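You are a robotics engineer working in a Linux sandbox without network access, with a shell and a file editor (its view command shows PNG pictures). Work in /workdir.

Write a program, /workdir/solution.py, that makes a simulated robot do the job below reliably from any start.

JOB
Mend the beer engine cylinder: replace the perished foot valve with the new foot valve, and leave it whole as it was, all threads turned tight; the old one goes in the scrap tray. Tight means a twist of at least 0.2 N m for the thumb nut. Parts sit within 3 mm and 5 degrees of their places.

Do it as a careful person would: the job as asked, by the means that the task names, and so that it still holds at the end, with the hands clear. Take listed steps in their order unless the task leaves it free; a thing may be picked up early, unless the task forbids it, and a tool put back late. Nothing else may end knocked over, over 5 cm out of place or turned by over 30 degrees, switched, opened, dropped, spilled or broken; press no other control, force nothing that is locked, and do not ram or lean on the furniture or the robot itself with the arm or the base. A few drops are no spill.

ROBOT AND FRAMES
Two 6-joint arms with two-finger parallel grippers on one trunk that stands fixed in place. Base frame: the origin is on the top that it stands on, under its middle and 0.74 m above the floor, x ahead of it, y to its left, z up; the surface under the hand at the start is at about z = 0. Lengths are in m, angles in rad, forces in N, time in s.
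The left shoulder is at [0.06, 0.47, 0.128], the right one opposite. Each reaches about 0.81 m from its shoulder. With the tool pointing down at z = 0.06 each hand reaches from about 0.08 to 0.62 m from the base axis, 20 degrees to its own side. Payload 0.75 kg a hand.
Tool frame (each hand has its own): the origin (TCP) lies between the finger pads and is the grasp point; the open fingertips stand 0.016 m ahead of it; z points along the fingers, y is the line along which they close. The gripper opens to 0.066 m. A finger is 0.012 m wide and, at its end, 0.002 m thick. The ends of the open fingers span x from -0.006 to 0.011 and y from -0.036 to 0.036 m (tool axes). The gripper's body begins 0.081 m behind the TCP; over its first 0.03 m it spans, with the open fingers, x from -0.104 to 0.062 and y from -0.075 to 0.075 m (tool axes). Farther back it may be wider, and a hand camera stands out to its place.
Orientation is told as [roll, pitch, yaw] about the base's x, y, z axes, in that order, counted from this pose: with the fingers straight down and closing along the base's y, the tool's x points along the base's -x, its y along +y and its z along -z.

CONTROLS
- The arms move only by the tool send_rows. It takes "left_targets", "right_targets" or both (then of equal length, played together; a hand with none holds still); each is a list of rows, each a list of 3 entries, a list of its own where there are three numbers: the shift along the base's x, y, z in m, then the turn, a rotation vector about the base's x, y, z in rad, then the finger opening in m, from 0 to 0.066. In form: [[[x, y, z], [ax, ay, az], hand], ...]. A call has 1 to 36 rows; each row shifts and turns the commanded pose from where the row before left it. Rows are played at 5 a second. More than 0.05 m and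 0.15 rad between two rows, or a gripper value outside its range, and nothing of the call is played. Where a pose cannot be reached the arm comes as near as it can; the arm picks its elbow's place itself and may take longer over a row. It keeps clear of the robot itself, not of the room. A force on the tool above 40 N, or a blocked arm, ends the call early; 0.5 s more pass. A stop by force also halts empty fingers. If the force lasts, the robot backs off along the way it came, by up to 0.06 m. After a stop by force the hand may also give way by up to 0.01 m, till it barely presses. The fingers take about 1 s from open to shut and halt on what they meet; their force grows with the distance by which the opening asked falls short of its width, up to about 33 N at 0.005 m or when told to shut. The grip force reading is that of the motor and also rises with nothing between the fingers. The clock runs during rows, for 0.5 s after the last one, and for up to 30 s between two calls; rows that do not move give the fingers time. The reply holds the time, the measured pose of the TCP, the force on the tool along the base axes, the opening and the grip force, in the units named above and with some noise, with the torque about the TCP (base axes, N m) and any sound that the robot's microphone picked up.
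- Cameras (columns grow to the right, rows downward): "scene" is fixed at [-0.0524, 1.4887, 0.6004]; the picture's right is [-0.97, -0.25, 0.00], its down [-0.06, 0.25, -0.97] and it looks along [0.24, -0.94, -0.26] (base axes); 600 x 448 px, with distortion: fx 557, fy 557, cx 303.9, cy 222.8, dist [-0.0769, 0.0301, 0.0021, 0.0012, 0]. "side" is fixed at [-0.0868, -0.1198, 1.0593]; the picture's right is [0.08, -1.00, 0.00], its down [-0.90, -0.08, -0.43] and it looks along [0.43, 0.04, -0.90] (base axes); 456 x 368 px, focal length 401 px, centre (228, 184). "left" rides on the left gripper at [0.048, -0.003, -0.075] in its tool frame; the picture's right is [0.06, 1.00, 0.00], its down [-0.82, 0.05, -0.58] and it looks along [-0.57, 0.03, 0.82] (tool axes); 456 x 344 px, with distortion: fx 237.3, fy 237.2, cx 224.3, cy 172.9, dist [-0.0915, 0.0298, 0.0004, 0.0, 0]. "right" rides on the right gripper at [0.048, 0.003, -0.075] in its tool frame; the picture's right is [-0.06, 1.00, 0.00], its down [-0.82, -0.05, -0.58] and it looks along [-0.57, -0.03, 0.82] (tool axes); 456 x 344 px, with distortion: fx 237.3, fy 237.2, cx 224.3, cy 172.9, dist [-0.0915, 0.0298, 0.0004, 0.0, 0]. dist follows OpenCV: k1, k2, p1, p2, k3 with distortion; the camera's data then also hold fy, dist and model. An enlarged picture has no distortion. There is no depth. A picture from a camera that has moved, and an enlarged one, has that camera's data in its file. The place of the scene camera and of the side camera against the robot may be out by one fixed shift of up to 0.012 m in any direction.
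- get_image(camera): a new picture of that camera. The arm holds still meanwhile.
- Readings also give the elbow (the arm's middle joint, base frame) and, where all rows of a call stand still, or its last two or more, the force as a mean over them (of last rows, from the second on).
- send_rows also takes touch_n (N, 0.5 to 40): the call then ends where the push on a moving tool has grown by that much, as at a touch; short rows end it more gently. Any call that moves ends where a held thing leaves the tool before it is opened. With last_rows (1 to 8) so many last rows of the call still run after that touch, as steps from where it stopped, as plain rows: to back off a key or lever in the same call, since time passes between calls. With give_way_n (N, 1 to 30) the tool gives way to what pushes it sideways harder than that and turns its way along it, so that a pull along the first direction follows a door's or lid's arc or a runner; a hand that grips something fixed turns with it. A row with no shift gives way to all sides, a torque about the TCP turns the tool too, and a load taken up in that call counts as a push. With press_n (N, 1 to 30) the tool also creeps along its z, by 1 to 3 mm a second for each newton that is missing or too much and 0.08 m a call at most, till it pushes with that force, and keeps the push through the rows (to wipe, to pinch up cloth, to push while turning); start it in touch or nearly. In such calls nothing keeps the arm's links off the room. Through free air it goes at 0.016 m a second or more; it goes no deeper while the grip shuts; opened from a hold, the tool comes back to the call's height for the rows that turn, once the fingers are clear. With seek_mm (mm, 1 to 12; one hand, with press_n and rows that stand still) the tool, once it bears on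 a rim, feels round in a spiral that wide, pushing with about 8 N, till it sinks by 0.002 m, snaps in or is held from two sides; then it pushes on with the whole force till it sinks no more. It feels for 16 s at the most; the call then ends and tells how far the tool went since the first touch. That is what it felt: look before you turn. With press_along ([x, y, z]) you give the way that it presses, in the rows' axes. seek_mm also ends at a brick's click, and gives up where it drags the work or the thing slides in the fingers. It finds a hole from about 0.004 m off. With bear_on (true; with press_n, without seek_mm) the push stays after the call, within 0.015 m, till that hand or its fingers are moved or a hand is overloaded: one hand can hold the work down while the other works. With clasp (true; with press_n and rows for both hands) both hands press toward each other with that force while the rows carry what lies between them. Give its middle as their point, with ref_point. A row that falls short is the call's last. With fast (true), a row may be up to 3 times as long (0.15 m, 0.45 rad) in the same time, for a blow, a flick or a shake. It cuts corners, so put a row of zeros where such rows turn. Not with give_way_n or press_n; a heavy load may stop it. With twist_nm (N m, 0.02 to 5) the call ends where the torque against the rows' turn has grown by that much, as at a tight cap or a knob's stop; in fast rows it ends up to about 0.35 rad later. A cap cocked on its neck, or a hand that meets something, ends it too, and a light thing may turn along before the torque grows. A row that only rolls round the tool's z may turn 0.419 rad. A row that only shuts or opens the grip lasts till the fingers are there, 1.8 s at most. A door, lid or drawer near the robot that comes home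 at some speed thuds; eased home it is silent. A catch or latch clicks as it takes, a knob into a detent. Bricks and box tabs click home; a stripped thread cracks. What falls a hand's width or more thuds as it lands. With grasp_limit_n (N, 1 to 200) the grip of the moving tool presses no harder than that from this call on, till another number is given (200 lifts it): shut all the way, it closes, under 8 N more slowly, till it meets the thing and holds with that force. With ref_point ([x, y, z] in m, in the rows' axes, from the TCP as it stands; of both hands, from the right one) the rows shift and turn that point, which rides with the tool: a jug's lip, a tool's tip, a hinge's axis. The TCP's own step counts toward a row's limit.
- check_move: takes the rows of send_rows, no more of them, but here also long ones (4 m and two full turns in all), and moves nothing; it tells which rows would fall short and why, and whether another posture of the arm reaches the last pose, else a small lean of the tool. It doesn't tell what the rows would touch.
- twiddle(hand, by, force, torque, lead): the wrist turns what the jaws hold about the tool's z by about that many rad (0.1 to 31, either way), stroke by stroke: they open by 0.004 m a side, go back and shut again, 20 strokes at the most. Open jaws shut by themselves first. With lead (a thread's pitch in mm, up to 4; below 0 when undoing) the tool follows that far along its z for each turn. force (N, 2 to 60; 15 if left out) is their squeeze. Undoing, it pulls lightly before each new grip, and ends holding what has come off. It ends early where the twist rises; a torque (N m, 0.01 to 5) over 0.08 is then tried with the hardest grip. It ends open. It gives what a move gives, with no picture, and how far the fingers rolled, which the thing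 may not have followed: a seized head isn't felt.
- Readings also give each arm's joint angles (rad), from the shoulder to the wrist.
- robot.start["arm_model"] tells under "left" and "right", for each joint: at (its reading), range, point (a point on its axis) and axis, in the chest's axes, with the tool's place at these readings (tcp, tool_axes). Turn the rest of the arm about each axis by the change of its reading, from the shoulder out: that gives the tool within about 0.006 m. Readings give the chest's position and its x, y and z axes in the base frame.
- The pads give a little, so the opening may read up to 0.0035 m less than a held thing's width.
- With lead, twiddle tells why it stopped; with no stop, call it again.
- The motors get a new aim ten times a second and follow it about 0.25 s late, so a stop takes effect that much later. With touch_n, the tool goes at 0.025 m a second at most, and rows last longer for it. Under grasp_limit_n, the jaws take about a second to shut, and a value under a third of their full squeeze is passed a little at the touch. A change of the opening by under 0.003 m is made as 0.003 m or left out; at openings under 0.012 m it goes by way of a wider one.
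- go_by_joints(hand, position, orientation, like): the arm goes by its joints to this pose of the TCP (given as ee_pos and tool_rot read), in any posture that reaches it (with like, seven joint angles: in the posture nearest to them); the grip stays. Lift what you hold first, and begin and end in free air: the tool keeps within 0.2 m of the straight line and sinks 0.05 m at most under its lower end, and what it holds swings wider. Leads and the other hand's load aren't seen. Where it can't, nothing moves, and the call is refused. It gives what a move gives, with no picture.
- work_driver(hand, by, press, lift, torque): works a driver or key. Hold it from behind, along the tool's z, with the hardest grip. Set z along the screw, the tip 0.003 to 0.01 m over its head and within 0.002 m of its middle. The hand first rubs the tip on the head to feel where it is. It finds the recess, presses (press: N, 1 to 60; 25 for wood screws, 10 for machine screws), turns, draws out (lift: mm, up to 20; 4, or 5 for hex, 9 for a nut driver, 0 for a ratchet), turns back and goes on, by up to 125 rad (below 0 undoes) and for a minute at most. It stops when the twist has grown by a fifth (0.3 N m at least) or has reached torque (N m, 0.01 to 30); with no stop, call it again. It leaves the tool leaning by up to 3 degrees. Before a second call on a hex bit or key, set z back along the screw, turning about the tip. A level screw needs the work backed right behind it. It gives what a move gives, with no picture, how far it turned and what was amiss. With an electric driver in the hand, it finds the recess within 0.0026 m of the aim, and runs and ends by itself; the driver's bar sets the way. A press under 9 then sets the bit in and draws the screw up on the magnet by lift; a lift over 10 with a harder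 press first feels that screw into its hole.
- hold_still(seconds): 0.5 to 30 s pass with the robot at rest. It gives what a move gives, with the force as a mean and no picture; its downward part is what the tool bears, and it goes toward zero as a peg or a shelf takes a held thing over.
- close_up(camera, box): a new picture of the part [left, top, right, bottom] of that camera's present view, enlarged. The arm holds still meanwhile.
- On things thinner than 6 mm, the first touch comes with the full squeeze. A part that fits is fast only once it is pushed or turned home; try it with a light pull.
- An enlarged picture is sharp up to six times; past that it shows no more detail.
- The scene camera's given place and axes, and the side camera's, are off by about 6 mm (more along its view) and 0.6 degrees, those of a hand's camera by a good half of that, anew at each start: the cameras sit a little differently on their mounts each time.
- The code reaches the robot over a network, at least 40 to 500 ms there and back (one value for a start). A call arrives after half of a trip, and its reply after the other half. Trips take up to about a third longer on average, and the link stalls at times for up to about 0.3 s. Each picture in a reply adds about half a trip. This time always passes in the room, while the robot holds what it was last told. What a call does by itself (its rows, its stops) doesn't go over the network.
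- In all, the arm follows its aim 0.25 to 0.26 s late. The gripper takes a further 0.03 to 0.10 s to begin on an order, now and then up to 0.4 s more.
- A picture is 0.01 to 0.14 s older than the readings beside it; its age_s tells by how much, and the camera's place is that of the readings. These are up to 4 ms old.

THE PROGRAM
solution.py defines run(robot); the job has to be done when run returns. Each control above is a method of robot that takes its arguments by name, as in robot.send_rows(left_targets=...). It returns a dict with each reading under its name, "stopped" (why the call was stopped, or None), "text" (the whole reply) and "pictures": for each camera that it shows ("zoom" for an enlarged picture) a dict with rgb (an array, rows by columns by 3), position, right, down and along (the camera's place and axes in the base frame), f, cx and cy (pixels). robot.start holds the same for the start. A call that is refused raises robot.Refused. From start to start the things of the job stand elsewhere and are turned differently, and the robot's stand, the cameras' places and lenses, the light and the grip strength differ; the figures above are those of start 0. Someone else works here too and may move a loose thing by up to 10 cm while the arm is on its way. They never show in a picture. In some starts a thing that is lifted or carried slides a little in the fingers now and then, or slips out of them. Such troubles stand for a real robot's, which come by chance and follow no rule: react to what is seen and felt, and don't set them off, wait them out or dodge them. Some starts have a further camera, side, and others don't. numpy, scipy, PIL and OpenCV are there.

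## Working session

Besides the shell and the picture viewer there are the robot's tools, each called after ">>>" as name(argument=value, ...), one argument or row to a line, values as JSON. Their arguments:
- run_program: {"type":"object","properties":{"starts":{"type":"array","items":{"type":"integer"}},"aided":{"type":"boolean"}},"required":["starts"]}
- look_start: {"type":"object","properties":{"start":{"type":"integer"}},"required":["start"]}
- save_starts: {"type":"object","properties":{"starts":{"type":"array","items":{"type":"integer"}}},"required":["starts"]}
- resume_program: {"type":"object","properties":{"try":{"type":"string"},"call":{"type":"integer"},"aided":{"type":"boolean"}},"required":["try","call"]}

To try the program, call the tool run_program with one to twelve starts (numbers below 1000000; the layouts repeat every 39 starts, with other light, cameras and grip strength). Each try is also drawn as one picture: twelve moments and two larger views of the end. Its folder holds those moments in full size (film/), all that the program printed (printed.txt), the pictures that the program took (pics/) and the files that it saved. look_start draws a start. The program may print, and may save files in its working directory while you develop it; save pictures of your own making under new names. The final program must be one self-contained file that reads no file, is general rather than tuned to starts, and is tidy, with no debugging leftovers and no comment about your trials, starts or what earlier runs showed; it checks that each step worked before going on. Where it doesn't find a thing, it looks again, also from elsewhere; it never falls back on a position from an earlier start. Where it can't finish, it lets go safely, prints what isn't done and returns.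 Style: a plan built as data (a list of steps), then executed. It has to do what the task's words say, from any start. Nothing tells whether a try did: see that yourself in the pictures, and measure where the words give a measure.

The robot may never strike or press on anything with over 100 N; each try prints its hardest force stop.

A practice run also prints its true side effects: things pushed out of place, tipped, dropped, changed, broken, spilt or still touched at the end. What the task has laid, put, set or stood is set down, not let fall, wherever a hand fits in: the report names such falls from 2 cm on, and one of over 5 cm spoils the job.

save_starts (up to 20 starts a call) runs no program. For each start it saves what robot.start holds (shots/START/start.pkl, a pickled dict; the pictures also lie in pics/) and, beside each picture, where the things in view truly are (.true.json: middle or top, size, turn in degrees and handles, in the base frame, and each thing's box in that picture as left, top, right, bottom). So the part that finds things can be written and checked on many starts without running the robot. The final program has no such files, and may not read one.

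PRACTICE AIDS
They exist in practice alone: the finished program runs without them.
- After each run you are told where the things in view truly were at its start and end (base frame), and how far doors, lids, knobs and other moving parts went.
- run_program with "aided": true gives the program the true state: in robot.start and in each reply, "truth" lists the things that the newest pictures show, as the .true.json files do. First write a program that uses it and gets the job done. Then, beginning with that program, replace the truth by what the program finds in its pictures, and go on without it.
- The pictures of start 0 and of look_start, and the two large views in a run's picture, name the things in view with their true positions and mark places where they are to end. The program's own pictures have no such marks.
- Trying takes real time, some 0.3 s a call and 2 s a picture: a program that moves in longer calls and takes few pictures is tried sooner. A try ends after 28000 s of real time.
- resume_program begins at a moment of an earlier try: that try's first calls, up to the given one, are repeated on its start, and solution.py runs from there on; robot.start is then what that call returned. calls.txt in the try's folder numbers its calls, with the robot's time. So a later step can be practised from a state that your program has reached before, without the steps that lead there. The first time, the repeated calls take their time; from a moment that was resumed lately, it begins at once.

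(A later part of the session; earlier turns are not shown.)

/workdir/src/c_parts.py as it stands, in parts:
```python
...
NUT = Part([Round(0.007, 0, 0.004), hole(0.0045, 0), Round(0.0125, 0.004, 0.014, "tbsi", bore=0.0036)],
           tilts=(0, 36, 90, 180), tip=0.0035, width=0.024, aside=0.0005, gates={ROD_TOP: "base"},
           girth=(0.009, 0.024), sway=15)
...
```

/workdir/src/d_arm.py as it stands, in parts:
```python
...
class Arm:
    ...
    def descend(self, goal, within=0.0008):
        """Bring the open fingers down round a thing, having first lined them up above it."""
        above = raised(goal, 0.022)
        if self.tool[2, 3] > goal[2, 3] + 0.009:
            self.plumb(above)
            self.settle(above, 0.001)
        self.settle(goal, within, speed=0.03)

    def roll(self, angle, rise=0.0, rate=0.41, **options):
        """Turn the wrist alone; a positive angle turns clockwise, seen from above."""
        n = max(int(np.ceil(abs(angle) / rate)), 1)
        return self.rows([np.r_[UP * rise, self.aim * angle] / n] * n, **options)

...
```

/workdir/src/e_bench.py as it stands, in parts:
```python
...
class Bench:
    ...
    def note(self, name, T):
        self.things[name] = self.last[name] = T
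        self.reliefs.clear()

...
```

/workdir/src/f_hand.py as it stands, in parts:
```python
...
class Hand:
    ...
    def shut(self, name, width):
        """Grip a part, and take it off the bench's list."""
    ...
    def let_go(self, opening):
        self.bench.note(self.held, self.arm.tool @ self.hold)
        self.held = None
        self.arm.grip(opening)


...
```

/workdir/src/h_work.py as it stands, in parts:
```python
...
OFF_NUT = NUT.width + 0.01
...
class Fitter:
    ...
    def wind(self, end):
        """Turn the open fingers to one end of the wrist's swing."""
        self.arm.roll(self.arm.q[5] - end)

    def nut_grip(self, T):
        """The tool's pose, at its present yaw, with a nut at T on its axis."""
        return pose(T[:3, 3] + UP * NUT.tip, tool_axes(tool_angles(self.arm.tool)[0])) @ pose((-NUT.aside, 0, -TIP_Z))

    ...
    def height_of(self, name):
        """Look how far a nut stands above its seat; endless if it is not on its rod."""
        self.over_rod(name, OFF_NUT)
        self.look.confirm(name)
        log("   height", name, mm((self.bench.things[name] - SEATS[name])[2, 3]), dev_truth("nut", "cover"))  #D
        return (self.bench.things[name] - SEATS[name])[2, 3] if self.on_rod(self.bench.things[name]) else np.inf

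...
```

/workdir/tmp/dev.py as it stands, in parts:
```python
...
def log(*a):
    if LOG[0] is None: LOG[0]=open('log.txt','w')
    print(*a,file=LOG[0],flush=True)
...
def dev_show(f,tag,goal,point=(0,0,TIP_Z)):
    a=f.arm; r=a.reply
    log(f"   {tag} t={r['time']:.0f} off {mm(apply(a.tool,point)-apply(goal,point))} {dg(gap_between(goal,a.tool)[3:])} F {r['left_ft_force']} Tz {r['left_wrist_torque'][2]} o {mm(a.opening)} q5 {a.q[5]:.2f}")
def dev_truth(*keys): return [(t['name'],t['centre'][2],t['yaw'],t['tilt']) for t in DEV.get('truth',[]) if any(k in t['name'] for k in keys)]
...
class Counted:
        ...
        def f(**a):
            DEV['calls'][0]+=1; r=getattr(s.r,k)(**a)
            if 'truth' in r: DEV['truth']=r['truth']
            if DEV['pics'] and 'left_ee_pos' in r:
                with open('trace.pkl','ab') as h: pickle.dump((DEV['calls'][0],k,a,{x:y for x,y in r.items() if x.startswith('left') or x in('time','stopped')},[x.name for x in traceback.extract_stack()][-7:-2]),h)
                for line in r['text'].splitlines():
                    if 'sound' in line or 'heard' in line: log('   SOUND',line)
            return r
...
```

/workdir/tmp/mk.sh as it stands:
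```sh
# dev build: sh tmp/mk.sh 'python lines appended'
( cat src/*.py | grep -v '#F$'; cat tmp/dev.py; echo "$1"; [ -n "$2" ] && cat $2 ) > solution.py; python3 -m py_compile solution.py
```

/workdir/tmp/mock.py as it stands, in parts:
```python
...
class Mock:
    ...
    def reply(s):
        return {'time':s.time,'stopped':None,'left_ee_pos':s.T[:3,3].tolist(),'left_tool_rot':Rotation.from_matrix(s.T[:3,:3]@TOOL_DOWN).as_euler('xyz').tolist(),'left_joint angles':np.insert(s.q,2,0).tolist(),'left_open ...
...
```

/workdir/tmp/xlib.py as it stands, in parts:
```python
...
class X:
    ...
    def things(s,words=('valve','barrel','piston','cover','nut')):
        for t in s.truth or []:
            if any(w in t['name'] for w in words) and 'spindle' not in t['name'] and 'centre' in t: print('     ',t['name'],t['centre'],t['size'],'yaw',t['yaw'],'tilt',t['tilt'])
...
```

```bash
cd /workdir; cp -r src old/src_073; awk '/^STEP 14/,/^STEP 17/' runs/073_start455/log.txt | grep -v "choose\|glance\|^      \[" | cut -c1-190 | head -130
```

```text
STEP 14 run the left nut down t=702 call 499 cpu 46
  [095_left_nut] share 0.55/0.52 n 251 d [-0.9 -0.3 -1.5] [ 0.7  0.  -0. ] at [-132.9 -108.1   -1.5] tilt 0.7 yaw -14.9
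   grip at t=710 off [-0.2 -0.   0.1] [0.3 0.1 0. ] F [1.0, -1.1, 0.8] Tz 0.02 o 42.0 q5 -0.67
   shut on left nut: 22.8
   SOUND heard: thud
   STOP stopped in row 9 (left hand): the held thing left the tool; the commanded pose is now the measured one
TROUBLE the arm was stopped (stopped in row 9 (left hand): the held thing left the tool; the commanded pose is now the measured one) t 717.0 call 507 at [-48.2 -12.7 226. ] ['run_down:2095',
   DROPPED left nut [-48.4 -10.7 207.7]
   find left nut
  [096_left_nut] share 0.14/0.05 n 75 d [16.3  8.  14.1] [  -0.1 -168.6    2.6] at [-32.1  -2.7  14.2] tilt 168.5 yaw 179.8
  [097_left_nut] share 0.77/0.72 n 161 d [-0.5 -4.1 10.8] [   0.  -179.4   -2.4] at [-97.6 -41.7  10.9] tilt 178.4 yaw -180.0
  [099_left_nut] share 0.62/0.59 n 218 d [-0.9  2.3  0. ] [-2.1 -1.  -0. ] at [-98.7 -38.7  12.9] tilt 179.3 yaw -180.0
  [101_rack] share 0.14/0.12 n 107 d [ 12.3 -15.5   0. ] [ 0.   0.  80.9] at [-31.2  45.7   0. ] tilt 0.0 yaw 80.9
  [102_rack] share 0.13/0.12 n 245 d [-9.9  8.6 -0. ] [  0.  -0. 119.] at [-110.5   49.5   -0. ] tilt 0.0 yaw 119.0
  [103_rack] share 0.14/0.13 n 140 d [14.4 -3.4  0. ] [-0.  -0.  30.3] at [-43.5 100.9   0. ] tilt 0.0 yaw 30.3
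  [105_left_nut] share 0.59/0.55 n 418 d [-0.7 -1.5 -2.5] [-1.4  0.4  0. ] at [-99.4 -40.2  10.4] tilt 178.1 yaw -180.0
   grip at t=756 off [-0.5  0.4 -0.3] [-0.2  0.1 -0.1] F [0.1, -1.4, 3.7] Tz -0.04 o 42.0 q5 -0.50
   shut on left nut: 23.6
  [106_held] share 0.56/0.55 n 440 d [-0.7  0.1 -0. ] [-0.   2.  -0.1] at [ 6.4 -0.   6.2] tilt 40.1 yaw -101.9
   lowered t=772 off [-1.   0.7  0.1] [ 0.1  0.1 -0.2] F [-1.4, 2.7, 0.7] Tz 0.03 o 23.6 q5 -2.96
   bears t=773 off [-1.   0.7  0.1] [ 0.   0.1 -0.2] F [-0.4, 3.1, 3.0] Tz 0.02 o 23.6 q5 -2.96
  [107_left_nut] share 0.52/0.50 n 456 d [-1.8 -1.2 -1.4] [ 1.4  1.3 -1. ] at [-194.   -21.6   11.1] tilt 88.0 yaw 42.6
  [110_rack] share 0.14/0.13 n 242 d [-0.6  2.4  0. ] [ 0.  -0.  -2.4] at [-146.4   53.9    0. ] tilt 0.0 yaw -2.4
  [111_rack] share 0.08/0.07 n 191 d [ 8.8 -2.3  0. ] [ 0.  -0.  59.9] at [-116.6    1.3    0. ] tilt 0.0 yaw 59.9
  [112_rack] share 0.10/0.09 n 231 d [ 4.6  9.3 -0. ] [ -0.   -0.  135.8] at [-166.2    9.2   -0. ] tilt 0.0 yaw 135.8
  [114_left_nut] share 0.47/0.43 n 261 d [ 1.7 -0.7  1.2] [-2.3 -2.5  1.6] at [-192.3  -22.2   12.3] tilt 91.4 yaw 45.1
   grip at t=813 off [-0.5 -0.2 -1. ] [ 0.6 -0.1  0.2] F [0.4, 1.5, -0.6] Tz 0.04 o 41.7 q5 2.56
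   shut on left nut: 22.8
  [115_held] share 0.60/0.59 n 219 d [-0.8  0.   1. ] [-0.1  0.3 -0.3] at [-5.   0.  18.3] tilt 137.9 yaw 100.0
   lowered t=825 off [0.6 0.4 0.7] [-0.4 -0.   0.5] F [1.6, 0.6, 1.0] Tz 0.03 o 22.8 q5 0.26
   lowered t=826 off [ 0.7  0.6 -0.6] [-0.4 -0.   0.5] F [0.5, 0.5, 1.0] Tz 0.02 o 22.8 q5 0.26
   lowered t=827 off [ 0.9  0.3 -1.8] [-0.4 -0.   0.5] F [1.0, 0.3, 0.9] Tz 0.03 o 22.8 q5 0.26
   lowered t=828 off [ 1.1  0.3 -2.5] [-0.4 -0.   0.4] F [0.7, -0.8, 3.0] Tz 0.0 o 22.8 q5 0.26
   bears t=829 off [ 1.1  0.3 -2.5] [-0.4 -0.   0.4] F [0.7, 0.3, 6.1] Tz 0.0 o 22.8 q5 0.26
  [116_left_nut] share 0.60/0.59 n 273 d [-0.  -0.2 -0.9] [ 0.3 -1.7  0. ] at [  1.1 224.1  -3.4] tilt 1.7 yaw 105.4
  [117_left_nut] share 0.62/0.61 n 265 d [-0.9 -0.1  0.9] [0.5 0.3 0. ] at [  0.5 224.1  -0.4] tilt 0.6 yaw 105.4
   grip at t=848 off [-1.2 -0.  -0.6] [-0.   0.6 -0.1] F [-2.7, 1.7, 0.4] Tz -0.03 o 41.7 q5 0.39
   shut on left nut: 22.8
  [118_held] share 0.54/0.52 n 209 d [-2.7  0.3  0.5] [-0.2  1.3 -0. ] at [-2.7  0.2 19.5] tilt 179.1 yaw 90.1
  [119_held] share 0.50/0.48 n 214 d [ 0.1 -0.  -0.1] [ 0.2  0.3 -0. ] at [-2.6  0.2 19.4] tilt 178.8 yaw 90.1
  [120_sight] share 0.65/0.64 n 72 d [ 0.5 -1.2 -0. ] [0.2 0.  0.2] 
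   gate 0.177 try 0 t=865 off [-0.1  0.2 -0.6] [0.2 0.1 0.1] F [2.7, -2.7, -0.4] Tz -0.03 o 22.8 q5 2.81
     in? t=866 off [-0.4  0.9 -3.1] [-0.1  0.4 -0. ] F [2.9, -2.6, 1.4] Tz 0.02 o 22.8 q5 2.80
     in? t=867 off [ 0.5  1.5 -6.8] [-0.2 -0.2 -0. ] F [1.0, -2.1, 0.8] Tz -0.02 o 22.8 q5 2.80
   lowered t=868 off [-0.1  0.7  1.6] [ 0.1 -0.4  0.1] F [2.2, -0.6, 0.2] Tz -0.05 o 22.8 q5 2.81
   lowered t=869 off [0.2 0.6 0.3] [ 0.1 -0.5  0.1] F [1.5, -1.7, 1.0] Tz -0.06 o 22.8 q5 2.81
   lowered t=870 off [-0.2  1.4 -0.5] [ 0.2 -0.4  0.2] F [2.1, 0.0, 0.9] Tz -0.07 o 22.8 q5 2.81
   bears t=871 off [-0.2  1.4 -0.5] [ 0.2 -0.4  0.2] F [1.2, 0.8, 3.8] Tz -0.03 o 22.8 q5 2.81
  [121_left_nut] share 0.65/0.63 n 260 d [ 0.7 -1.   0.8] [-0.4  0.7  0. ] at [  0.1  49.8 170. ] tilt 0.8 yaw -104.5
   height left nut 5.0 []
   shut on left nut: 23.6
   stroke 5.1 t=898 off [1.5 0.9 0.4] [ 0.1 -0.6  0. ] F [-0.7, 2.8, -0.6] Tz 0.06 o 23.6 q5 -2.57
   shut on left nut: 23.6
   stroke 5.1 t=909 off [1.3 0.6 0.5] [-0.  -0.4  0. ] F [3.0, -1.1, 0.3] Tz 0.06 o 22.8 q5 -2.56
   shut on left nut: 24.5
   stroke 5.1 t=920 off [0.4 0.9 0.9] [ 0.2 -0.2  0. ] F [-0.1, 0.0, 0.6] Tz 0.04 o 24.5 q5 -2.56
   shut on left nut: 22.8
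   stroke 5.1 t=930 off [1.4 0.6 0.3] [ 0.1 -0.5  0. ] F [2.1, -0.2, 0.5] Tz 0.05 o 22.8 q5 -2.54
   shut on left nut: 24.5
   stroke 5.1 t=939 off [1.2 0.8 0.6] [ 0.2 -0.4  0. ] F [1.2, 0.9, 0.2] Tz 0.04 o 24.5 q5 -2.54
  [122_left_nut] share 0.60/0.58 n 254 d [ 0.3 -0.  -0.5] [0.2 0.  0. ] at [  0.5  49.7 165.3] tilt 0.9 yaw -104.5
   height left nut 0.3 []
STEP 15 run the right nut down t=949 call 647 cpu 82
  [123_right_nut] share 0.55/0.53 n 218 d [ 5.2 -9.2 -0.6] [-0.6 -0.1 -0. ] at [-135.3   59.9   -0.2] tilt 0.6 yaw 0.4
  [124_right_nut] share 0.09/0.06 n 274 d [ 8.7  1.3 -1.6] [-0.1  0.1  0. ] at [-126.7   61.1   -1.8] tilt 0.2 yaw 0.4
   find right nut
  [125_right_nut] share 0.01/0.01 n 110 d [-1.1 -0.2 12.2] [ 110.9   29.2 -110.6] at [-136.4   59.6   12.3] tilt 90.2 yaw 31.6
  [126_right_nut] share 0.79/0.76 n 120 d [ 3.2 -3.2  0.6] [ 1.2  0.3 -0. ] at [-95.   -0.3   0.7] tilt 1.3 yaw -0.0
  [128_right_nut] share 0.65/0.61 n 131 d [-1.   0.7 -0.5] [-0.4 -0.6 -0. ] at [-96.    0.4   0.2] tilt 0.9 yaw -0.1
TROUBLE the hand has no room at the right nut t 970.1 call 658 at [-172.   -14.4  204.8] ['run_down:2095', 'start_nut:2060', 'fetch:1907', 'take:1779']
  [130_rack] share 0.24/0.22 n 122 d [32.  -8.9  0. ] [ 0.  -0.  91.3] at [156.  130.6   0. ] tilt 0.0 yaw 91.3
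  [131_rack] share 0.33/0.31 n 92 d [ 34.9 -11.7   0. ] [ 0.   0.  90.4] at [159.1 170.6   0. ] tilt 0.0 yaw 90.4
  [132_rack] share 0.13/0.12 n 265 d [ 11.1 -13.7   0. ] [ 0.  -0.  89.7] at [-86.9  60.4   0. ] tilt 0.0 yaw 89.7
  [134_right_nut] share 0.57/0.55 n 226 d [-0.  -0.8 -1.5] [-1.  -0.7 -0.1] at [-96.   -0.4  -1.3] tilt 1.1 yaw -0.1
   grip at t=999 off [0.1 0.1 0.1] [-0.  -0.4 -0. ] F [-0.2, 0.3, 7.1] Tz 0.03 o 42.2 q5 -0.88
   shut on right nut: 24.5
  [135_held] share 0.52/0.51 n 176 d [-0.3 -0.1  1.3] [-0.1 -0.4 -0.1] at [-1.4 -0.  19.8] tilt 154.8 yaw 47.7
   lowered t=1010 off [-0.2  0.6 -1.4] [0.2 0.3 0.1] F [0.3, -0.7, 1.0] Tz 0.02 o 24.5 q5 -0.09
   bears t=1011 off [-0.2  0.9 -1.8] [0.2 0.3 0.1] F [-0.3, 0.1, 0.3] Tz -0.01 o 24.5 q5 -0.09
  [136_right_nut] share 0.60/0.57 n 199 d [ 0.3  0.1 -1.4] [-0.1 -0.1  0. ] at [-188.   -15.    -3.1] tilt 0.3 yaw 60.1
  [137_right_nut] share 0.57/0.57 n 270 d [0.6 0.2 0.9] [-0.2 -0.4 -0. ] at [-187.4  -14.8   -0.5] tilt 0.4 yaw 60.1
   grip at t=1023 off [ 0.2 -0.4 -1.3] [-0.2  0.1  0. ] F [-0.6, -1.3, 1.3] Tz 0.02 o 42.3 q5 0.69
   shut on right nut: 24.5
  [138_held] share 0.51/0.48 n 250 d [-0.4 -0.   0.3] [ 0.3  1.5 -0. ] at [-0.2  0.1 18.3] tilt 178.6 yaw 90.1
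  [139_held] share 0.54/0.51 n 251 d [ 0.1  0.  -0.5] [-0.  -0.4  0. ] at [-0.   0.1 17.8] tilt 179.0 yaw 90.1
  [140_sight] share 0.71/0.68 n 199 d [ 0.4 -0.   0.1] [ 0.1  0.1 -0. ] 
   gate 0.177 try 0 t=1044 off [-0.4 -0.7 -0.8] [-0.1 -0.2 -0.1] F [2.0, -3.5, 1.0] Tz -0.01 o 24.5 q5 2.80
     in? t=1045 off [-0.8 -0.5 -3.1] [-0.1 -0.1 -0.1] F [2.3, -2.9, 2.0] Tz -0.02 o 24.5 q5 2.80
     in? t=1046 off [-0.4  1.  -6.4] [-0. -0. -0.] F [1.7, -1.3, -0.2] Tz -0.03 o 24.5 q5 2.80
   lowered t=1047 off [0.3 0.2 2.7] [-0.2 -0.2  0. ] F [0.7, -1.3, 1.6] Tz -0.03 o 24.5 q5 2.80
   bears t=1048 off [0.5 0.2 2.2] [-0.2 -0.3  0. ] F [0.4, -0.1, 1.3] Tz -0.03 o 24.5 q5 2.80
  [141_right_nut] share 0.53/0.50 n 260 d [ 0.5 -0.7 -1.6] [0.5 1.3 0.1] at [  0.4 -50.3 168.5] tilt 0.9 yaw -116.8
   height right nut 3.5 []
   shut on right nut: 24.1
   stroke 5.4 t=1075 off [ 1.9 -0.6  0.4] [-1.1 -0.5 -0. ] F [2.0, -2.2, -0.1] Tz 0.04 o 22.8 q5 -2.71
   shut on right nut: 22.6
   stroke 5.4 t=1085 off [0.1 0.4 0.8] [-0.7 -0.1  0. ] F [1.3, -0.4, -0.3] Tz 0.07 o 22.8 q5 -2.68
   shut on right nut: 23.1
   stroke 5.4 t=1098 off [ 0.6  0.7 -2. ] [ 0.3 -0.  -0. ] F [-1.0, 2.4, 1.8] Tz 0.03 o 22.8 q5 -2.69
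  [142_right_nut] share 0.57/0.55 n 260 d [-0.4  0.  -0.1] [0.2 0.4 0. ] at [  0.1 -50.2 165.8] tilt 1.3 yaw -116.7
   height right nut 0.8 []
STEP 16 tighten the nuts t=1108 call 740 cpu 110
  [143_right_nut] share 0.54/0.53 n 277 d [0.  0.1 0.5] [0.1 0.6 0. ] at [  0.1 -50.1 166.3] tilt 1.8 yaw -116.7
   height right nut 1.3 []
   shut on right nut: 24.0
   stroke 3.0 t=1133 off [ 0.5  1.2 -1.2] [0.4 0.1 0. ] F [1.9, -0.5, 0.0] Tz 0.05 o 23.0 q5 -1.51
  [144_left_nut] share 0.60/0.59 n 262 d [-0.2 -0.1  0.3] [-0.3  0.5  0. ] at [  0.2  49.6 165.6] tilt 0.4 yaw -104.5
   height left nut 0.6 []
   shut on left nut: 24.1
   stroke 3.0 t=1162 off [-0.5  0.2 -1.1] [0.3 0.1 0. ] F [-1.9, 0.1, -0.4] Tz 0.1 o 24.1 q5 -1.51
  [145_right_nut] share 0.54/0.53 n 253 d [-0.1  0.1  0. ] [-0.2 -0.4 -0. ] at [ -0.  -50.  165.8] tilt 1.3 yaw -116.7
   height right nut 0.8 []
   shut on right nut: 22.8
   stroke 3.0 t=1182 off [ 0.8  1.2 -0.9] [-0.4  0.1 -0. ] F [3.1, -4.6, 0.7] Tz 0.06 o 22.8 q5 -1.53
  [146_left_nut] share 0.58/0.57 n 256 d [-0.  -0.  -0.4] [ 0.3 -0.2 -0. ] at [  0.2  49.6 164.8] tilt 0.7 yaw -104.5
   height left nut -0.2 []
   shut on left nut: 24.5
   stroke 3.0 t=1208 off [-0.1  1.1 -2.9] [0.7 0.3 0. ] F [1.6, -0.9, 0.4] Tz 0.09 o 24.5 q5 -1.51
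  [147_right_nut] share 0.55/0.54 n 250 d [ 0.1 -0.2 -0. ] [ 0.4 -0.2 -0. ] at [  0.1 -50.1 165.3] tilt 1.5 yaw -116.8
   height right nut 0.3 []
   shut on right nut: 24.0
   stroke 3.0 t=1235 off [ 0.3  1.1 -1.9] [ 0.6 -0.3  0. ] F [-0.6, 1.8, 0.2] Tz 0.09 o 23.0 q5 -1.51
  [148_left_nut] share 0.61/0.59 n 261 d [0.1 0.2 0.4] [-0.2  0.1  0. ] at [  0.3  49.8 164.7] tilt 0.5 yaw -104.5
   height left nut -0.3 []
   shut on left nut: 24.0
   stroke 3.0 t=1263 off [ 0.3  1.8 -1.1] [ 0.4  0.4 -0. ] F [-0.4, -2.8, -0.3] Tz 0.26 o 22.8 q5 -1.51
  [149_right_nut] share 0.53/0.50 n 250 d [ 0.   0.1 -0.2] [ 0.4 -0.5 -0.1] at [  0.1 -50.1 164.7] tilt 1.7 yaw -116.8
   height right nut -0.3 []
   shut on right nut: 24.1
   stroke 3.0 t=1288 off [ 0.   0.5 -1.9] [-0.  -0.4 -0. ] F [0.8, -2.6, 0.6] Tz 0.12 o 24.1 q5 -1.50
```

```bash
cd /workdir && awk '/^STEP 16/,/^STEP 17/' runs/073_start455/log.txt | grep -v "choose\|glance\|^      \[\|^  \[" | cut -c1-150 | tail -n +22; echo; awk '/^STEP 16/,/^STEP 17/' runs/073_start459/log.txt | grep -v "choose\|glance\|^      \[\|^  \[\|height" | cut -c1-150 | tail -n 22; grep -c "tighten the nuts: the arm was stopped" runs/0*/printed.txt | grep -v ":0"; cat tmp/t50.py
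```

```text
   stroke 3.0 t=1288 off [ 0.   0.5 -1.9] [-0.  -0.4 -0. ] F [0.8, -2.6, 0.6] Tz 0.12 o 24.1 q5 -1.50
   height left nut -1.1 []
   shut on left nut: 24.0
   STOP stopped in row 3 (left hand): the torque grew by the amount asked; the commanded pose is now the measured one
   stroke 3.0 t=1313 off [ 0.7  0.8 -1.5] [-0.   0.2  0. ] F [-0.3, 0.0, 0.8] Tz -0.24 o 24.3 q5 1.41
   height right nut -0.5 []
   shut on right nut: 24.5
   STOP stopped in row 30 (left hand): the torque grew by the amount asked; the commanded pose is now the measured one
   stroke 3.0 t=1343 off [-0.5  0.2 -0.8] [0.2 0.5 0. ] F [0.6, -0.3, 0.5] Tz -0.11 o 22.8 q5 -1.42
   height left nut -0.8 []
   shut on left nut: 24.0
   STOP stopped in row 17 (left hand): the held thing left the tool; the commanded pose is now the measured one
TROUBLE the arm was stopped (stopped in row 17 (left hand): the held thing left the tool; the commanded pose is now the measured one) t 1367.4 call 90
   DROPPED left nut [-13.5  64.4 163.9]
   find left nut
   height right nut -0.3 []
   shut on right nut: 24.1
   STOP stopped in row 17 (left hand): the torque grew by the amount asked; the commanded pose is now the measured one
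   stroke 3.0 t=1390 off [-0.8  1.   0.8] [ 0.1  0.1 -0. ] F [0.4, -1.2, 1.8] Tz -0.18 o 22.8 q5 -0.08
   height left nut -0.8 []
   shut on left nut: 24.0
   STOP stopped in row 17 (left hand): the held thing left the tool; the commanded pose is now the measured one
TROUBLE the arm was stopped (stopped in row 17 (left hand): the held thing left the tool; the commanded pose is now the measured one) t 1417.4 call 93
   DROPPED left nut [-13.3  64.6 164.6]
   find left nut
   height right nut -0.5 []
   shut on right nut: 22.8
   STOP stopped in row 3 (left hand): the torque grew by the amount asked; the commanded pose is now the measured one
   stroke 3.0 t=1436 off [-0.2  0.3 -1.1] [ 0.2 -0.1  0. ] F [0.2, 1.0, 1.8] Tz -0.29 o 22.8 q5 1.45
   height left nut -1.0 []
   shut on left nut: 24.0
   STOP stopped in row 23 (left hand): the held thing left the tool; the commanded pose is now the measured one
TROUBLE the arm was stopped (stopped in row 23 (left hand): the held thing left the tool; the commanded pose is now the measured one) t 1464.0 call 97
   DROPPED left nut [ -5.   70.3 163.2]
   find left nut
   height right nut -0.3 []
   shut on right nut: 22.8
   STOP stopped in row 3 (left hand): the torque grew by the amount asked; the commanded pose is now the measured one
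   stroke 3.0 t=1486 off [ 0.9  1.3 -1. ] [ 0.3 -0.5  0. ] F [-0.7, 0.0, 1.4] Tz -0.29 o 22.8 q5 1.37
   height left nut -1.1 []
   shut on left nut: 23.6
   STOP stopped in row 17 (left hand): the held thing left the tool; the commanded pose is now the measured one
TROUBLE the arm was stopped (stopped in row 17 (left hand): the held thing left the tool; the commanded pose is now the measured one) t 1507.8 call 10
   DROPPED left nut [-13.2  64.4 163.5]
   find left nut
   height right nut -0.6 []
   shut on right nut: 23.1
   STOP stopped in row 4 (left hand): the torque grew by the amount asked; the commanded pose is now the measured one
   stroke 3.0 t=1529 off [-0.4  0.3  0.8] [ 0.2 -0.1 -0. ] F [-0.3, 0.9, 1.6] Tz -0.27 o 22.8 q5 1.31
   height left nut -0.6 []
   shut on left nut: 24.0
   STOP stopped in row 3 (left hand): the torque grew by the amount asked; the commanded pose is now the measured one
   stroke 3.0 t=1546 off [0.8 0.8 1.1] [-0.4 -0.3  0. ] F [0.9, -1.6, 0.9] Tz -0.18 o 24.1 q5 1.45
   height right nut -1.2 []
   shut on right nut: 23.8
   STOP stopped in row 5 (left hand): the torque grew by the amount asked; the commanded pose is now the measured one
   stroke 3.0 t=1567 off [1.  0.4 1.4] [-0.4 -0.3  0. ] F [0.0, 0.4, 0.9] Tz -0.26 o 22.8 q5 1.26
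STEP 17 make sure that the cylinder is whole t=1568 call 1050 cpu 121

   shut on left nut: 22.9
   stroke 3.0 t=914 off [1.2 1.  0.5] [-0.4 -0.4 -0. ] F [2.8, -2.3, -0.6] Tz 0.18 o 22.8 q5 -1.54
   shut on right nut: 23.3
   stroke 3.0 t=937 off [ 1.6  0.4 -1.6] [ 0.1 -0.7 -0. ] F [1.6, -0.8, 5.2] Tz 0.1 o 22.7 q5 -1.50
   shut on left nut: 23.9
   STOP stopped in row 14 (left hand): the held thing left the tool; the commanded pose is now the measured one
TROUBLE the arm was stopped (stopped in row 14 (left hand): the held thing left the tool; the commanded pose is now the measured one) t 958.8 call 713
   DROPPED left nut [-11.4  65.6 162.7]
   find left nut
   shut on right nut: 23.2
   STOP stopped in row 24 (left hand): the torque grew by the amount asked; the commanded pose is now the measured one
   stroke 3.0 t=986 off [-0.4 -0.3  0.9] [ 0. -0. -0.] F [0.5, -0.2, 0.0] Tz -0.07 o 23.0 q5 -0.81
   shut on left nut: 23.2
   STOP stopped in row 3 (left hand): the torque grew by the amount asked; the commanded pose is now the measured one
   stroke 3.0 t=1002 off [-2.3 -1.   0.1] [-0.6  0.5  0. ] F [-1.0, -1.2, 0.7] Tz -0.08 o 23.2 q5 1.42
   shut on right nut: 23.3
   STOP stopped in row 3 (left hand): the torque grew by the amount asked; the commanded pose is now the measured one
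   stroke 3.0 t=1016 off [-0.5 -0.4 -0. ] [0.1 0.1 0. ] F [-0.7, 0.9, -0.8] Tz -0.05 o 23.0 q5 1.31
   shut on left nut: 22.9
   STOP stopped in row 3 (left hand): the torque grew by the amount asked; the commanded pose is now the measured one
   stroke 3.0 t=1032 off [-2.  -0.9  0.6] [-0.4  0.2 -0. ] F [-1.7, -1.9, 0.8] Tz -0.11 o 23.2 q5 1.46
STEP 17 make sure that the cylinder is whole t=1034 call 775 cpu 62
runs/065_start425/printed.txt:1
runs/073_start455/printed.txt:4
runs/073_start459/printed.txt:1
import sys,glob,re
for d in sorted(glob.glob(sys.argv[1])):
    L=open(d+'/log.txt').read()
    if 'STEP 16' not in L: continue
    L=L[L.index('STEP 16'):]; L=L[:L.index('STEP 17')] if 'STEP 17' in L else L
    out=[]; stop=''
    for l in L.splitlines():
        m=re.search(r'height (\w)\w+ nut (\S+)',l)
        if m: out.append(f' {m[1].upper()}{m[2]}')
        m=re.search(r'STOP stopped in row (\d+)',l)
        if m: stop='!'+m[1]+('' if 'torque' in l else 'X')
        m=re.search(r'stroke (\S+) .*Tz (\S+) o (\S+)',l)
        if m: out.append((f'({m[1]})' if m[1]!='3.0' else '')+(stop or f':{m[2]}')); stop=''
        if 'TROUBLE' in l: out.append(' TROUBLE')
    print(d[5:],''.join(out))
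```

```bash
cd /workdir && cat > tmp/x7.py <<'EOF'
def probe(f):
    a=f.arm
    for name,start in (("left nut",1.5),("left nut",1.0),("left nut",0.5),("left nut",0.0),("left nut",2.0),("right nut",1.5)):
        f.height_of(name); T=f.bench.things[name]
        f.wind(start); a.descend(f.nut_grip(T),0.001); dev_show(f,'open',f.nut_grip(T)); f.hand.shut(name,NUT.width)
        dev_show(f,f'shut {a.reply["left_grasp_force"]}',f.nut_grip(T))
        for k in range(8):
            try: a.roll(0.1,0,0.1)
            except Trouble as t: log(t); break
            dev_show(f,f'  turn {[x[2] for x in dev_truth("nut")]}',f.nut_grip(T))
        f.hand.let_go(OFF_NUT); f.bench.note(name,T)
    return True
HOOKS[17]=probe
EOF
sh tmp/mk.sh 'RESUME=("073_start455",17); LAST=18' tmp/x7.py; python3 tmp/t50.py 'runs/073*'
```

```text
073_start447  R0.2:0.07 L0.8:0.09 R-0.5:0.07 L0.3:0.07 R-0.9!12 L-0.0!25 R-0.8!5 L-0.4!3 R-0.8!6
073_start451  R-0.0:0.04 L1.0:0.08 R-0.1:0.06 L0.3:0.09 R-0.6!20 L-0.1!7 R-0.9!5 L-0.2!7
073_start452  R0.3:0.05 L0.8:0.07 R-0.0:0.04 L0.4:0.07 R-0.5:0.07 L-0.1:0.09 R-0.6!19 L-0.7!10 R-0.5!4 L-0.9!3
073_start453  R0.7:0.05 L0.4:0.03 R0.4:0.05 L0.7:0.05 R-0.5!25 L-0.1!14 R-0.3!3 L-0.5!6
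073_start454  R-0.1:0.1 L0.0:0.09 R0.1!28 L-0.1!16 R-0.7!5 L-0.1!3
073_start455  R1.3:0.05 L0.6:0.1 R0.8:0.06 L-0.2:0.09 R0.3:0.09 L-0.3:0.26 R-0.3:0.12 L-1.1!3 R-0.5!30 L-0.8 TROUBLE R-0.3!17 L-0.8 TROUBLE R-0.5!3 L-1.0 TROUBLE R-0.3!3 L-1.1 TROUBLE R-0.6!4 L-0.6!3 R-1.2!5
073_start456  R0.9:0.02 L1.0:0.07 R-0.2:0.07 L0.5:0.06 R-0.1:0.11 L0.3:0.1 R0.7:0.35 L-0.4!5 R-0.7!3 L-0.8!4
073_start457  R0.6:0.08 L0.1:0.06 R-0.1:0.05 L-0.1!30 R-0.6:0.27 L-0.6!3 R-0.6!7 L-0.5!3
073_start458  R1.0:0.02 L0.7:0.07 R-0.4:0.05 L-0.1:0.08 R-1.0:0.07 L-0.5!22 R-1.1!15 L-0.9!6 R-1.3!9
073_start459  R1.4:0.05 L0.6:0.05 R0.6:0.07 L0.3:0.18 R0.2:0.1 L-0.4 TROUBLE R-0.2!24 L-0.5!3 R-0.5!3 L-0.3!3
073_start460  R-0.1:0.08 L1.0:0.06 R-0.3:0.12 L0.3:0.1 R-0.6!4 L-0.1!15 R-0.6!5
073_start461  R1.4:0.06 L-0.2:0.06 R0.4:0.05 L-0.3!21 R0.5:0.19 L-0.7!7 R-0.2!23 L-0.9!7 R0.3!3 L-0.7!7
```

>>> resume_program(
  try="073_start455",
  call=1050,
  aided=true,
)

```text
start 455: the program ran to its end; ended at 1713 s after 129 calls; force stops 0; side effects: none; picture: runs/074_start455/film.png
truly, at the start (base frame, m): foot valve middle [0.197, 0.189, 0.017], turned -139.0 degrees; valve cage middle [0.311, 0.172, 0.047], turned -96.0 degrees; steel barrel middle [0.311, 0.172, 0.097], turned -96.0 degrees; piston middle [0.311, 0.172, 0.136], turned -96.0 degrees; top cover middle [0.311, 0.172, 0.165], turned -96.0 degrees; thumb nut middle [0.316, 0.222, 0.172], turned -96.0 degrees; thumb nut middle [0.305, 0.123, 0.172], turned -96.0 degrees; scrap tray top [0.435, 0.222, 0.004], turned -170.0 degrees; tasting glass middle [0.269, -0.633, 0.035], turned 84.0 degrees; tasting glass middle [0.356, -0.643, 0.035], turned 84.0 degrees; tasting glass middle [0.181, -0.623, 0.035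], turned 84.0 degrees; leaflet middle [0.57, -0.38, 0.133], turned -96.0 degrees; valve spindle middle [0.341, -0.234, 0.043], turned 84.0 degrees; scrap tray middle [0.435, 0.222, 0.013], turned -170.0 degrees; coil spring middle [0.283, -0.227, 0.037], turned 84.0 degrees; red miniature middle [0.346, -0.727, 0.053], turned -96.0 degrees
truly, at the end (base frame, m): foot valve middle [0.311, 0.172, 0.035], turned -33.0 degrees; valve cage middle [0.31, 0.173, 0.047], turned -96.0 degrees; steel barrel middle [0.31, 0.173, 0.097], turned -96.0 degrees; piston middle [0.31, 0.173, 0.136], turned -94.0 degrees; top cover middle [0.311, 0.172, 0.165], turned -97.0 degrees; thumb nut middle [0.316, 0.222, 0.172], turned -102.0 degrees; thumb nut middle [0.305, 0.123, 0.172], turned -28.0 degrees; perished foot valve middle [0.435, 0.221, 0.021], turned -67.0 degrees; scrap tray top [0.435, 0.222, 0.004], turned -170.0 degrees; scrap tray middle [0.435, 0.222, 0.013], turned -170.0 degrees; leaflet middle [0.623, 0.13, 0.133], turned -96.0 degrees; sealing ring middle [0.29, -0.169, 0.033], turned 84.0 degrees; tasting glass middle [0.269, -0.633, 0.035], turned 84.0 degrees; measure badge middle [0.347, -0.178, 0.022], turned -96.0 degrees; tasting glass middle [0.356, -0.643, 0.035], turned 84.0 degrees; tasting glass middle [0.181, -0.623, 0.035], turned 84.0 degrees
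```

```bash
cd /workdir && grep -v "choose\|glance\|^      \[\|^  \[\|shut on\|height" runs/074_start455/log.txt | cut -c1-150
```

```text
STEP 17 make sure that the cylinder is whole t=1568 call 1050 cpu 1
   open t=1587 off [-0.6 -0.5 -0.1] [-0.   0.1 -0. ] F [0.1, 0.0, -1.6] Tz 0.04 o 33.7 q5 1.49
   shut 33.3 t=1588 off [-1.2 -1.2  1.2] [-0.5  0.   0. ] F [-0.2, -1.1, 0.3] Tz 0.02 o 23.6 q5 1.49
     turn [-101.0, -3.0] t=1590 off [-1.8 -2.1  1.3] [-0.5  0.1  0. ] F [-2.8, -0.1, 0.2] Tz 0.42 o 24.0 q5 1.42
     turn [-101.0, -3.0] t=1590 off [-3.5 -2.4  1.3] [-0.4  0.4 -0. ] F [-3.2, 1.9, 0.2] Tz 0.09 o 23.5 q5 1.30
     turn [-101.0, -3.0] t=1591 off [-5.  -2.7  1.2] [-0.4  0.8  0. ] F [-4.9, 1.9, 0.8] Tz 0.11 o 22.8 q5 1.20
     turn [-101.0, -3.0] t=1592 off [-6.  -2.8  1.5] [-0.3  1.   0. ] F [-5.9, 3.5, 0.7] Tz 0.28 o 22.3 q5 1.11
     turn [-101.0, -3.0] t=1593 off [-7.1 -2.4  1.5] [-0.3  1.2  0. ] F [-7.2, 3.7, -0.5] Tz 0.4 o 22.3 q5 1.01
     turn [-101.0, -3.0] t=1594 off [-8.1 -2.2  1.5] [-0.2  1.2  0. ] F [-9.2, 5.3, 0.1] Tz 0.43 o 21.8 q5 0.91
     turn [-101.0, -3.0] t=1595 off [-9.2 -1.6  1.9] [-0.1  1.3 -0. ] F [-10.7, 6.2, 0.6] Tz 0.29 o 20.6 q5 0.81
     turn [-101.0, -3.0] t=1596 off [-10.6  -0.2   1.9] [0.2 1.6 0. ] F [-12.5, 8.3, 0.9] Tz 0.16 o 18.4 q5 0.70
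   open t=1612 off [-0.8  0.6 -0.5] [0.1 0.3 0. ] F [-0.2, 2.3, -1.8] Tz 0.03 o 34.3 q5 1.00
   shut 33.5 t=1614 off [-0.5  0.1  0. ] [0.1 0.2 0. ] F [-1.6, 1.8, -0.4] Tz -0.02 o 23.0 q5 1.00
     turn [-101.0, -3.0] t=1615 off [-1.1  0.  -0.1] [ 0.   0.4 -0. ] F [-1.1, 1.9, -0.3] Tz 0.32 o 22.8 q5 0.91
     turn [-101.0, -3.0] t=1616 off [-1.8 -0.5  0. ] [-0.   0.6  0. ] F [-1.7, 1.9, -0.6] Tz 0.53 o 23.0 q5 0.82
     turn [-101.0, -3.0] t=1616 off [-3.  -0.3  0. ] [-0.   0.9 -0. ] F [-5.6, 4.0, 0.0] Tz 0.46 o 23.5 q5 0.72
     turn [-101.0, -3.0] t=1617 off [-4.6  0.1  0.1] [0.3 1.1 0. ] F [-6.4, 5.2, -0.3] Tz 0.29 o 23.3 q5 0.61
     turn [-101.0, -3.0] t=1618 off [-5.8  1.   0. ] [0.5 1.5 0. ] F [-9.1, 7.6, 0.8] Tz 0.16 o 22.8 q5 0.51
     turn [-101.0, -3.0] t=1619 off [-6.9  2.1  0.1] [0.8 1.7 0. ] F [-9.8, 10.5, 1.7] Tz 0.36 o 21.9 q5 0.41
     turn [-101.0, -3.0] t=1620 off [-6.8  2.9  0.2] [ 1.   1.8 -0. ] F [-7.8, 7.6, -0.2] Tz 0.29 o 22.1 q5 0.31
     turn [-101.0, -3.0] t=1621 off [-6.7  3.2  0.2] [ 1.   1.7 -0. ] F [-10.0, 8.8, -1.5] Tz 0.46 o 22.3 q5 0.22
   open t=1633 off [ 0.   1.  -0.8] [ 0.4  0.2 -0. ] F [1.2, -0.4, 1.1] Tz 0.03 o 34.2 q5 0.49
   shut 33.3 t=1634 off [-0.3  0.1 -1.6] [0.2 0.2 0. ] F [1.2, -0.7, 4.0] Tz 0.05 o 24.5 q5 0.49
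     turn [-101.0, -3.0] t=1635 off [-0.7  0.3 -1.6] [ 0.3  0.3 -0. ] F [1.3, -0.5, 3.0] Tz 0.02 o 24.1 q5 0.39
     turn [-101.0, -3.0] t=1636 off [-1.5  0.9 -1.8] [ 0.4  0.6 -0. ] F [-2.3, 2.6, 5.9] Tz 0.08 o 23.3 q5 0.29
     turn [-101.0, -3.0] t=1637 off [-1.4  1.  -1.9] [ 0.3  0.5 -0. ] F [-1.4, 1.3, 3.9] Tz 0.19 o 22.8 q5 0.19
     turn [-101.0, -3.0] t=1638 off [-0.7  0.4 -1.9] [ 0.3  0.4 -0. ] F [0.3, -0.3, 4.6] Tz 0.37 o 22.8 q5 0.10
     turn [-101.0, -3.0] t=1639 off [-0.5  0.2 -2. ] [0.2 0.4 0. ] F [-0.9, -0.4, 5.8] Tz 0.54 o 23.1 q5 0.01
     turn [-102.0, -3.0] t=1640 off [-1.1  0.9 -2.2] [0.3 0.5 0. ] F [-1.9, 1.3, 5.3] Tz 0.52 o 23.8 q5 -0.09
     turn [-102.0, -3.0] t=1641 off [-1.7  1.7 -2.2] [0.5 0.7 0. ] F [-3.1, 3.4, 5.7] Tz 0.43 o 24.1 q5 -0.20
     turn [-102.0, -3.0] t=1642 off [-2.3  3.4 -2.3] [0.8 0.9 0. ] F [-3.8, 4.2, 7.7] Tz 0.12 o 23.6 q5 -0.31
   open t=1655 off [ 0.2 -0.3 -0.6] [-0.3 -0.3  0. ] F [-0.3, -0.8, 0.8] Tz 0.03 o 33.7 q5 -0.02
   shut 32.7 t=1656 off [ 0.   0.  -1.5] [-0.2  0.  -0. ] F [-1.0, -0.6, 3.4] Tz 0.23 o 23.5 q5 -0.02
     turn [-102.0, -3.0] t=1657 off [-0.9  0.8 -1.5] [-0.2  0.3 -0. ] F [-3.6, 0.6, 6.1] Tz 0.46 o 24.0 q5 -0.10
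     turn [-102.0, -3.0] t=1658 off [-1.6  1.3 -1.7] [ 0.   0.6 -0. ] F [-3.8, 2.3, 5.8] Tz 0.47 o 24.1 q5 -0.20
     turn [-102.0, -3.0] t=1659 off [-2.1  2.8 -1.8] [ 0.4  0.7 -0. ] F [-3.5, 2.7, 7.2] Tz 0.17 o 24.0 q5 -0.31
     turn [-102.0, -3.0] t=1660 off [-2.3  4.1 -1.7] [ 0.5  0.8 -0. ] F [-5.4, 5.5, 7.6] Tz 0.27 o 23.3 q5 -0.41
     turn [-102.0, -3.0] t=1661 off [-2.6  5.1 -1.7] [ 0.7  1.  -0. ] F [-6.5, 6.7, 7.8] Tz 0.25 o 22.8 q5 -0.51
     turn [-102.0, -3.0] t=1662 off [-2.3  6.4 -1.5] [0.8 1.  0. ] F [-7.1, 7.8, 8.5] Tz 0.4 o 22.4 q5 -0.60
     turn [-102.0, -3.0] t=1663 off [-2.   5.7 -1.9] [0.6 0.9 0. ] F [-5.1, 4.5, 5.5] Tz 0.21 o 22.8 q5 -0.70
     turn [-102.0, -3.0] t=1664 off [-1.7  5.  -1.7] [ 0.4  0.8 -0. ] F [-4.4, 3.6, 4.6] Tz 0.39 o 22.8 q5 -0.81
   open t=1676 off [-0.2 -0.5  0. ] [-0.3 -0.6  0. ] F [1.7, -3.5, 0.7] Tz 0.04 o 33.8 q5 1.97
   shut 32.8 t=1678 off [ 0.  -0.5 -0.1] [-0.2 -0.8 -0. ] F [3.0, -1.2, 0.5] Tz -0.01 o 24.1 q5 1.97
     turn [-102.0, -3.0] t=1679 off [-0.5 -1.6  0.1] [-0.6 -0.6 -0. ] F [1.7, -1.1, 0.2] Tz 0.06 o 23.5 q5 1.87
     turn [-102.0, -3.0] t=1680 off [-1.  -2.   0.1] [-0.5 -0.7  0. ] F [1.8, -1.7, 2.0] Tz 0.2 o 22.8 q5 1.77
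     turn [-102.0, -3.0] t=1681 off [-0.5 -1.3  0. ] [-0.3 -0.8  0. ] F [3.3, -2.7, 3.0] Tz 0.34 o 22.8 q5 1.68
     turn [-102.0, -3.0] t=1682 off [-0.7 -1.5  0.1] [-0.4 -0.6  0. ] F [1.6, -1.9, 0.0] Tz 0.42 o 23.0 q5 1.58
     turn [-102.0, -3.0] t=1682 off [-1.7 -2.4  0.1] [-0.5 -0.5  0. ] F [-1.0, -2.3, -0.2] Tz 0.44 o 23.5 q5 1.48
     turn [-102.0, -3.0] t=1684 off [-3.  -2.9 -0.1] [-0.5 -0.3 -0. ] F [-1.5, -2.2, 0.3] Tz 0.31 o 23.1 q5 1.38
     turn [-102.0, -3.0] t=1684 off [-4.6 -3.2 -0.1] [-0.5  0.1 -0. ] F [-3.2, -0.3, 3.2] Tz 0.07 o 22.4 q5 1.27
     turn [-102.0, -3.0] t=1686 off [-6.1 -3.2 -0. ] [-0.4  0.4 -0. ] F [-3.2, 0.7, 2.1] Tz 0.2 o 21.8 q5 1.17
   open t=1702 off [-0.1  0.1  0.4] [-0.2  0.  -0. ] F [-2.2, 4.1, -0.8] Tz 0.02 o 33.7 q5 1.51
   shut 33.2 t=1703 off [ 0.3  0.3 -0.1] [0.1 0.1 0. ] F [-1.9, 2.6, -0.4] Tz -0.07 o 24.1 q5 1.51
     turn [-102.0, -3.0] t=1704 off [ 0.   0.3 -0.1] [ 0.1  0.2 -0. ] F [-4.0, 2.8, 0.7] Tz -0.01 o 23.6 q5 1.42
     turn [-102.0, -3.0] t=1705 off [-0.6 -0.2 -0.1] [-0.   0.4 -0. ] F [-3.3, 2.5, -0.8] Tz 0.12 o 23.0 q5 1.32
     turn [-102.0, -3.0] t=1706 off [-0.1  0.2 -0.3] [-0.1  0.2  0. ] F [-2.6, 0.0, 0.2] Tz 0.28 o 22.8 q5 1.22
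     turn [-102.0, -7.0] t=1707 off [ 0.1  0.2 -0.3] [-0.1  0.3  0. ] F [-1.5, 2.3, -0.6] Tz 0.48 o 22.8 q5 1.13
     turn [-102.0, -12.0] t=1708 off [ 0.1  0.2 -0.3] [-0.1  0.4 -0. ] F [-3.3, 2.3, 0.8] Tz 0.5 o 22.8 q5 1.03
     turn [-102.0, -18.0] t=1709 off [ 0.1  0.1 -0.3] [-0.2  0.3 -0. ] F [-2.4, 0.3, 0.7] Tz 0.36 o 23.0 q5 0.93
     turn [-102.0, -23.0] t=1710 off [ 0.   0.1 -0.3] [-0.2  0.3 -0. ] F [-2.3, 0.4, -0.4] Tz 0.54 o 23.0 q5 0.83
     turn [-102.0, -28.0] t=1711 off [ 0.   0.1 -0.3] [-0.2  0.4  0. ] F [-2.8, 1.5, 0.2] Tz 0.54 o 23.0 q5 0.74
```

```bash
cd /workdir; head -14 src/a_geom.py; grep -n -B8 -A8 "^TROUBLE" runs/073_start447/log.txt | cut -c1-170
```

```text
"""Replaces the foot valve of a beer engine cylinder, with the left arm and the camera on its hand."""

from copy import copy
from dataclasses import dataclass
from functools import cached_property, lru_cache
from itertools import product
from typing import NamedTuple

import cv2
import numpy as np
from scipy.spatial import ConvexHull
from scipy.spatial.transform import Rotation


278-  [101_sight] share 0.00/0.00 n 0 d [0. 0. 0.] [0. 0. 0.] 
279-  [102_cover] share 0.84/0.78 n 278 d [-0.1  0.3 -0.3] [-0.1  0.2 -0.1] at [ -0.5  -0.5 148.6] tilt 0.3 yaw -0.0
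280-STEP 14 run the left nut down t=596 call 494 cpu 52
281-   choose room 0.028 clutter 0.00 yaw -104.4 lean [ 0. -0.] at [-139.5   -8.6   19. ]
282-   choose room 0.028 clutter 0.00 yaw -104.4 lean [ 0. -0.] at [-139.5   -8.6   19. ]
283-  [103_left_nut] share 0.53/0.51 n 252 d [-1.  -1.  -1.1] [ 0.6  0.8 -0. ] at [-140.3   -9.1   -1.6] tilt 1.0 yaw -14.4
284-   grip at t=605 off [-0.1 -0.5 -0.3] [-0.3  0.1  0.1] F [-0.2, -0.3, 1.4] Tz 0.05 o 42.0 q5 -0.23
285-   shut on left nut: 0.0
286:TROUBLE the fingers did not get the left nut t 607.0 call 503 at [-140.7   -9.8   17. ] ['run_down:2095', 'start_nut:2060', 'fetch:1907', 'take:1798', 'shut:1378']
287-   choose room 0.028 clutter 0.02 yaw -59.4 lean [ 0. -0.] at [-140.1   -9.4   18.1]
288-   choose room 0.028 clutter 0.02 yaw -59.4 lean [ 0. -0.] at [-140.1   -9.4   18.1]
289-  [104_left_nut] share 0.18/0.17 n 266 d [ 0.2 -0.4 -0.3] [-1.3 -0.4  0. ] at [-140.1   -9.4   -1.7] tilt 1.3 yaw 30.6
290-   find left nut
291-  [105_left_nut] share 0.06/0.05 n 158 d [ 5.2  4.3 10.9] [ 1.  88.7 -1. ] at [-135.1   -4.8   11. ] tilt 88.7 yaw -0.4
292-  [106_left_nut] share 0.77/0.72 n 130 d [-3.1 -6.3 -1.9] [  2.4   1.3 -60.6] at [-202.7    7.8   -1.8] tilt 2.6 yaw -60.6
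293-  [107_glance]
294-  [108_left_nut] share 0.75/0.70 n 133 d [0.5 0.2 0.3] [-1.1  0.2  0. ] at [-202.1    8.3   -0.9] tilt 1.5 yaw -60.6
```

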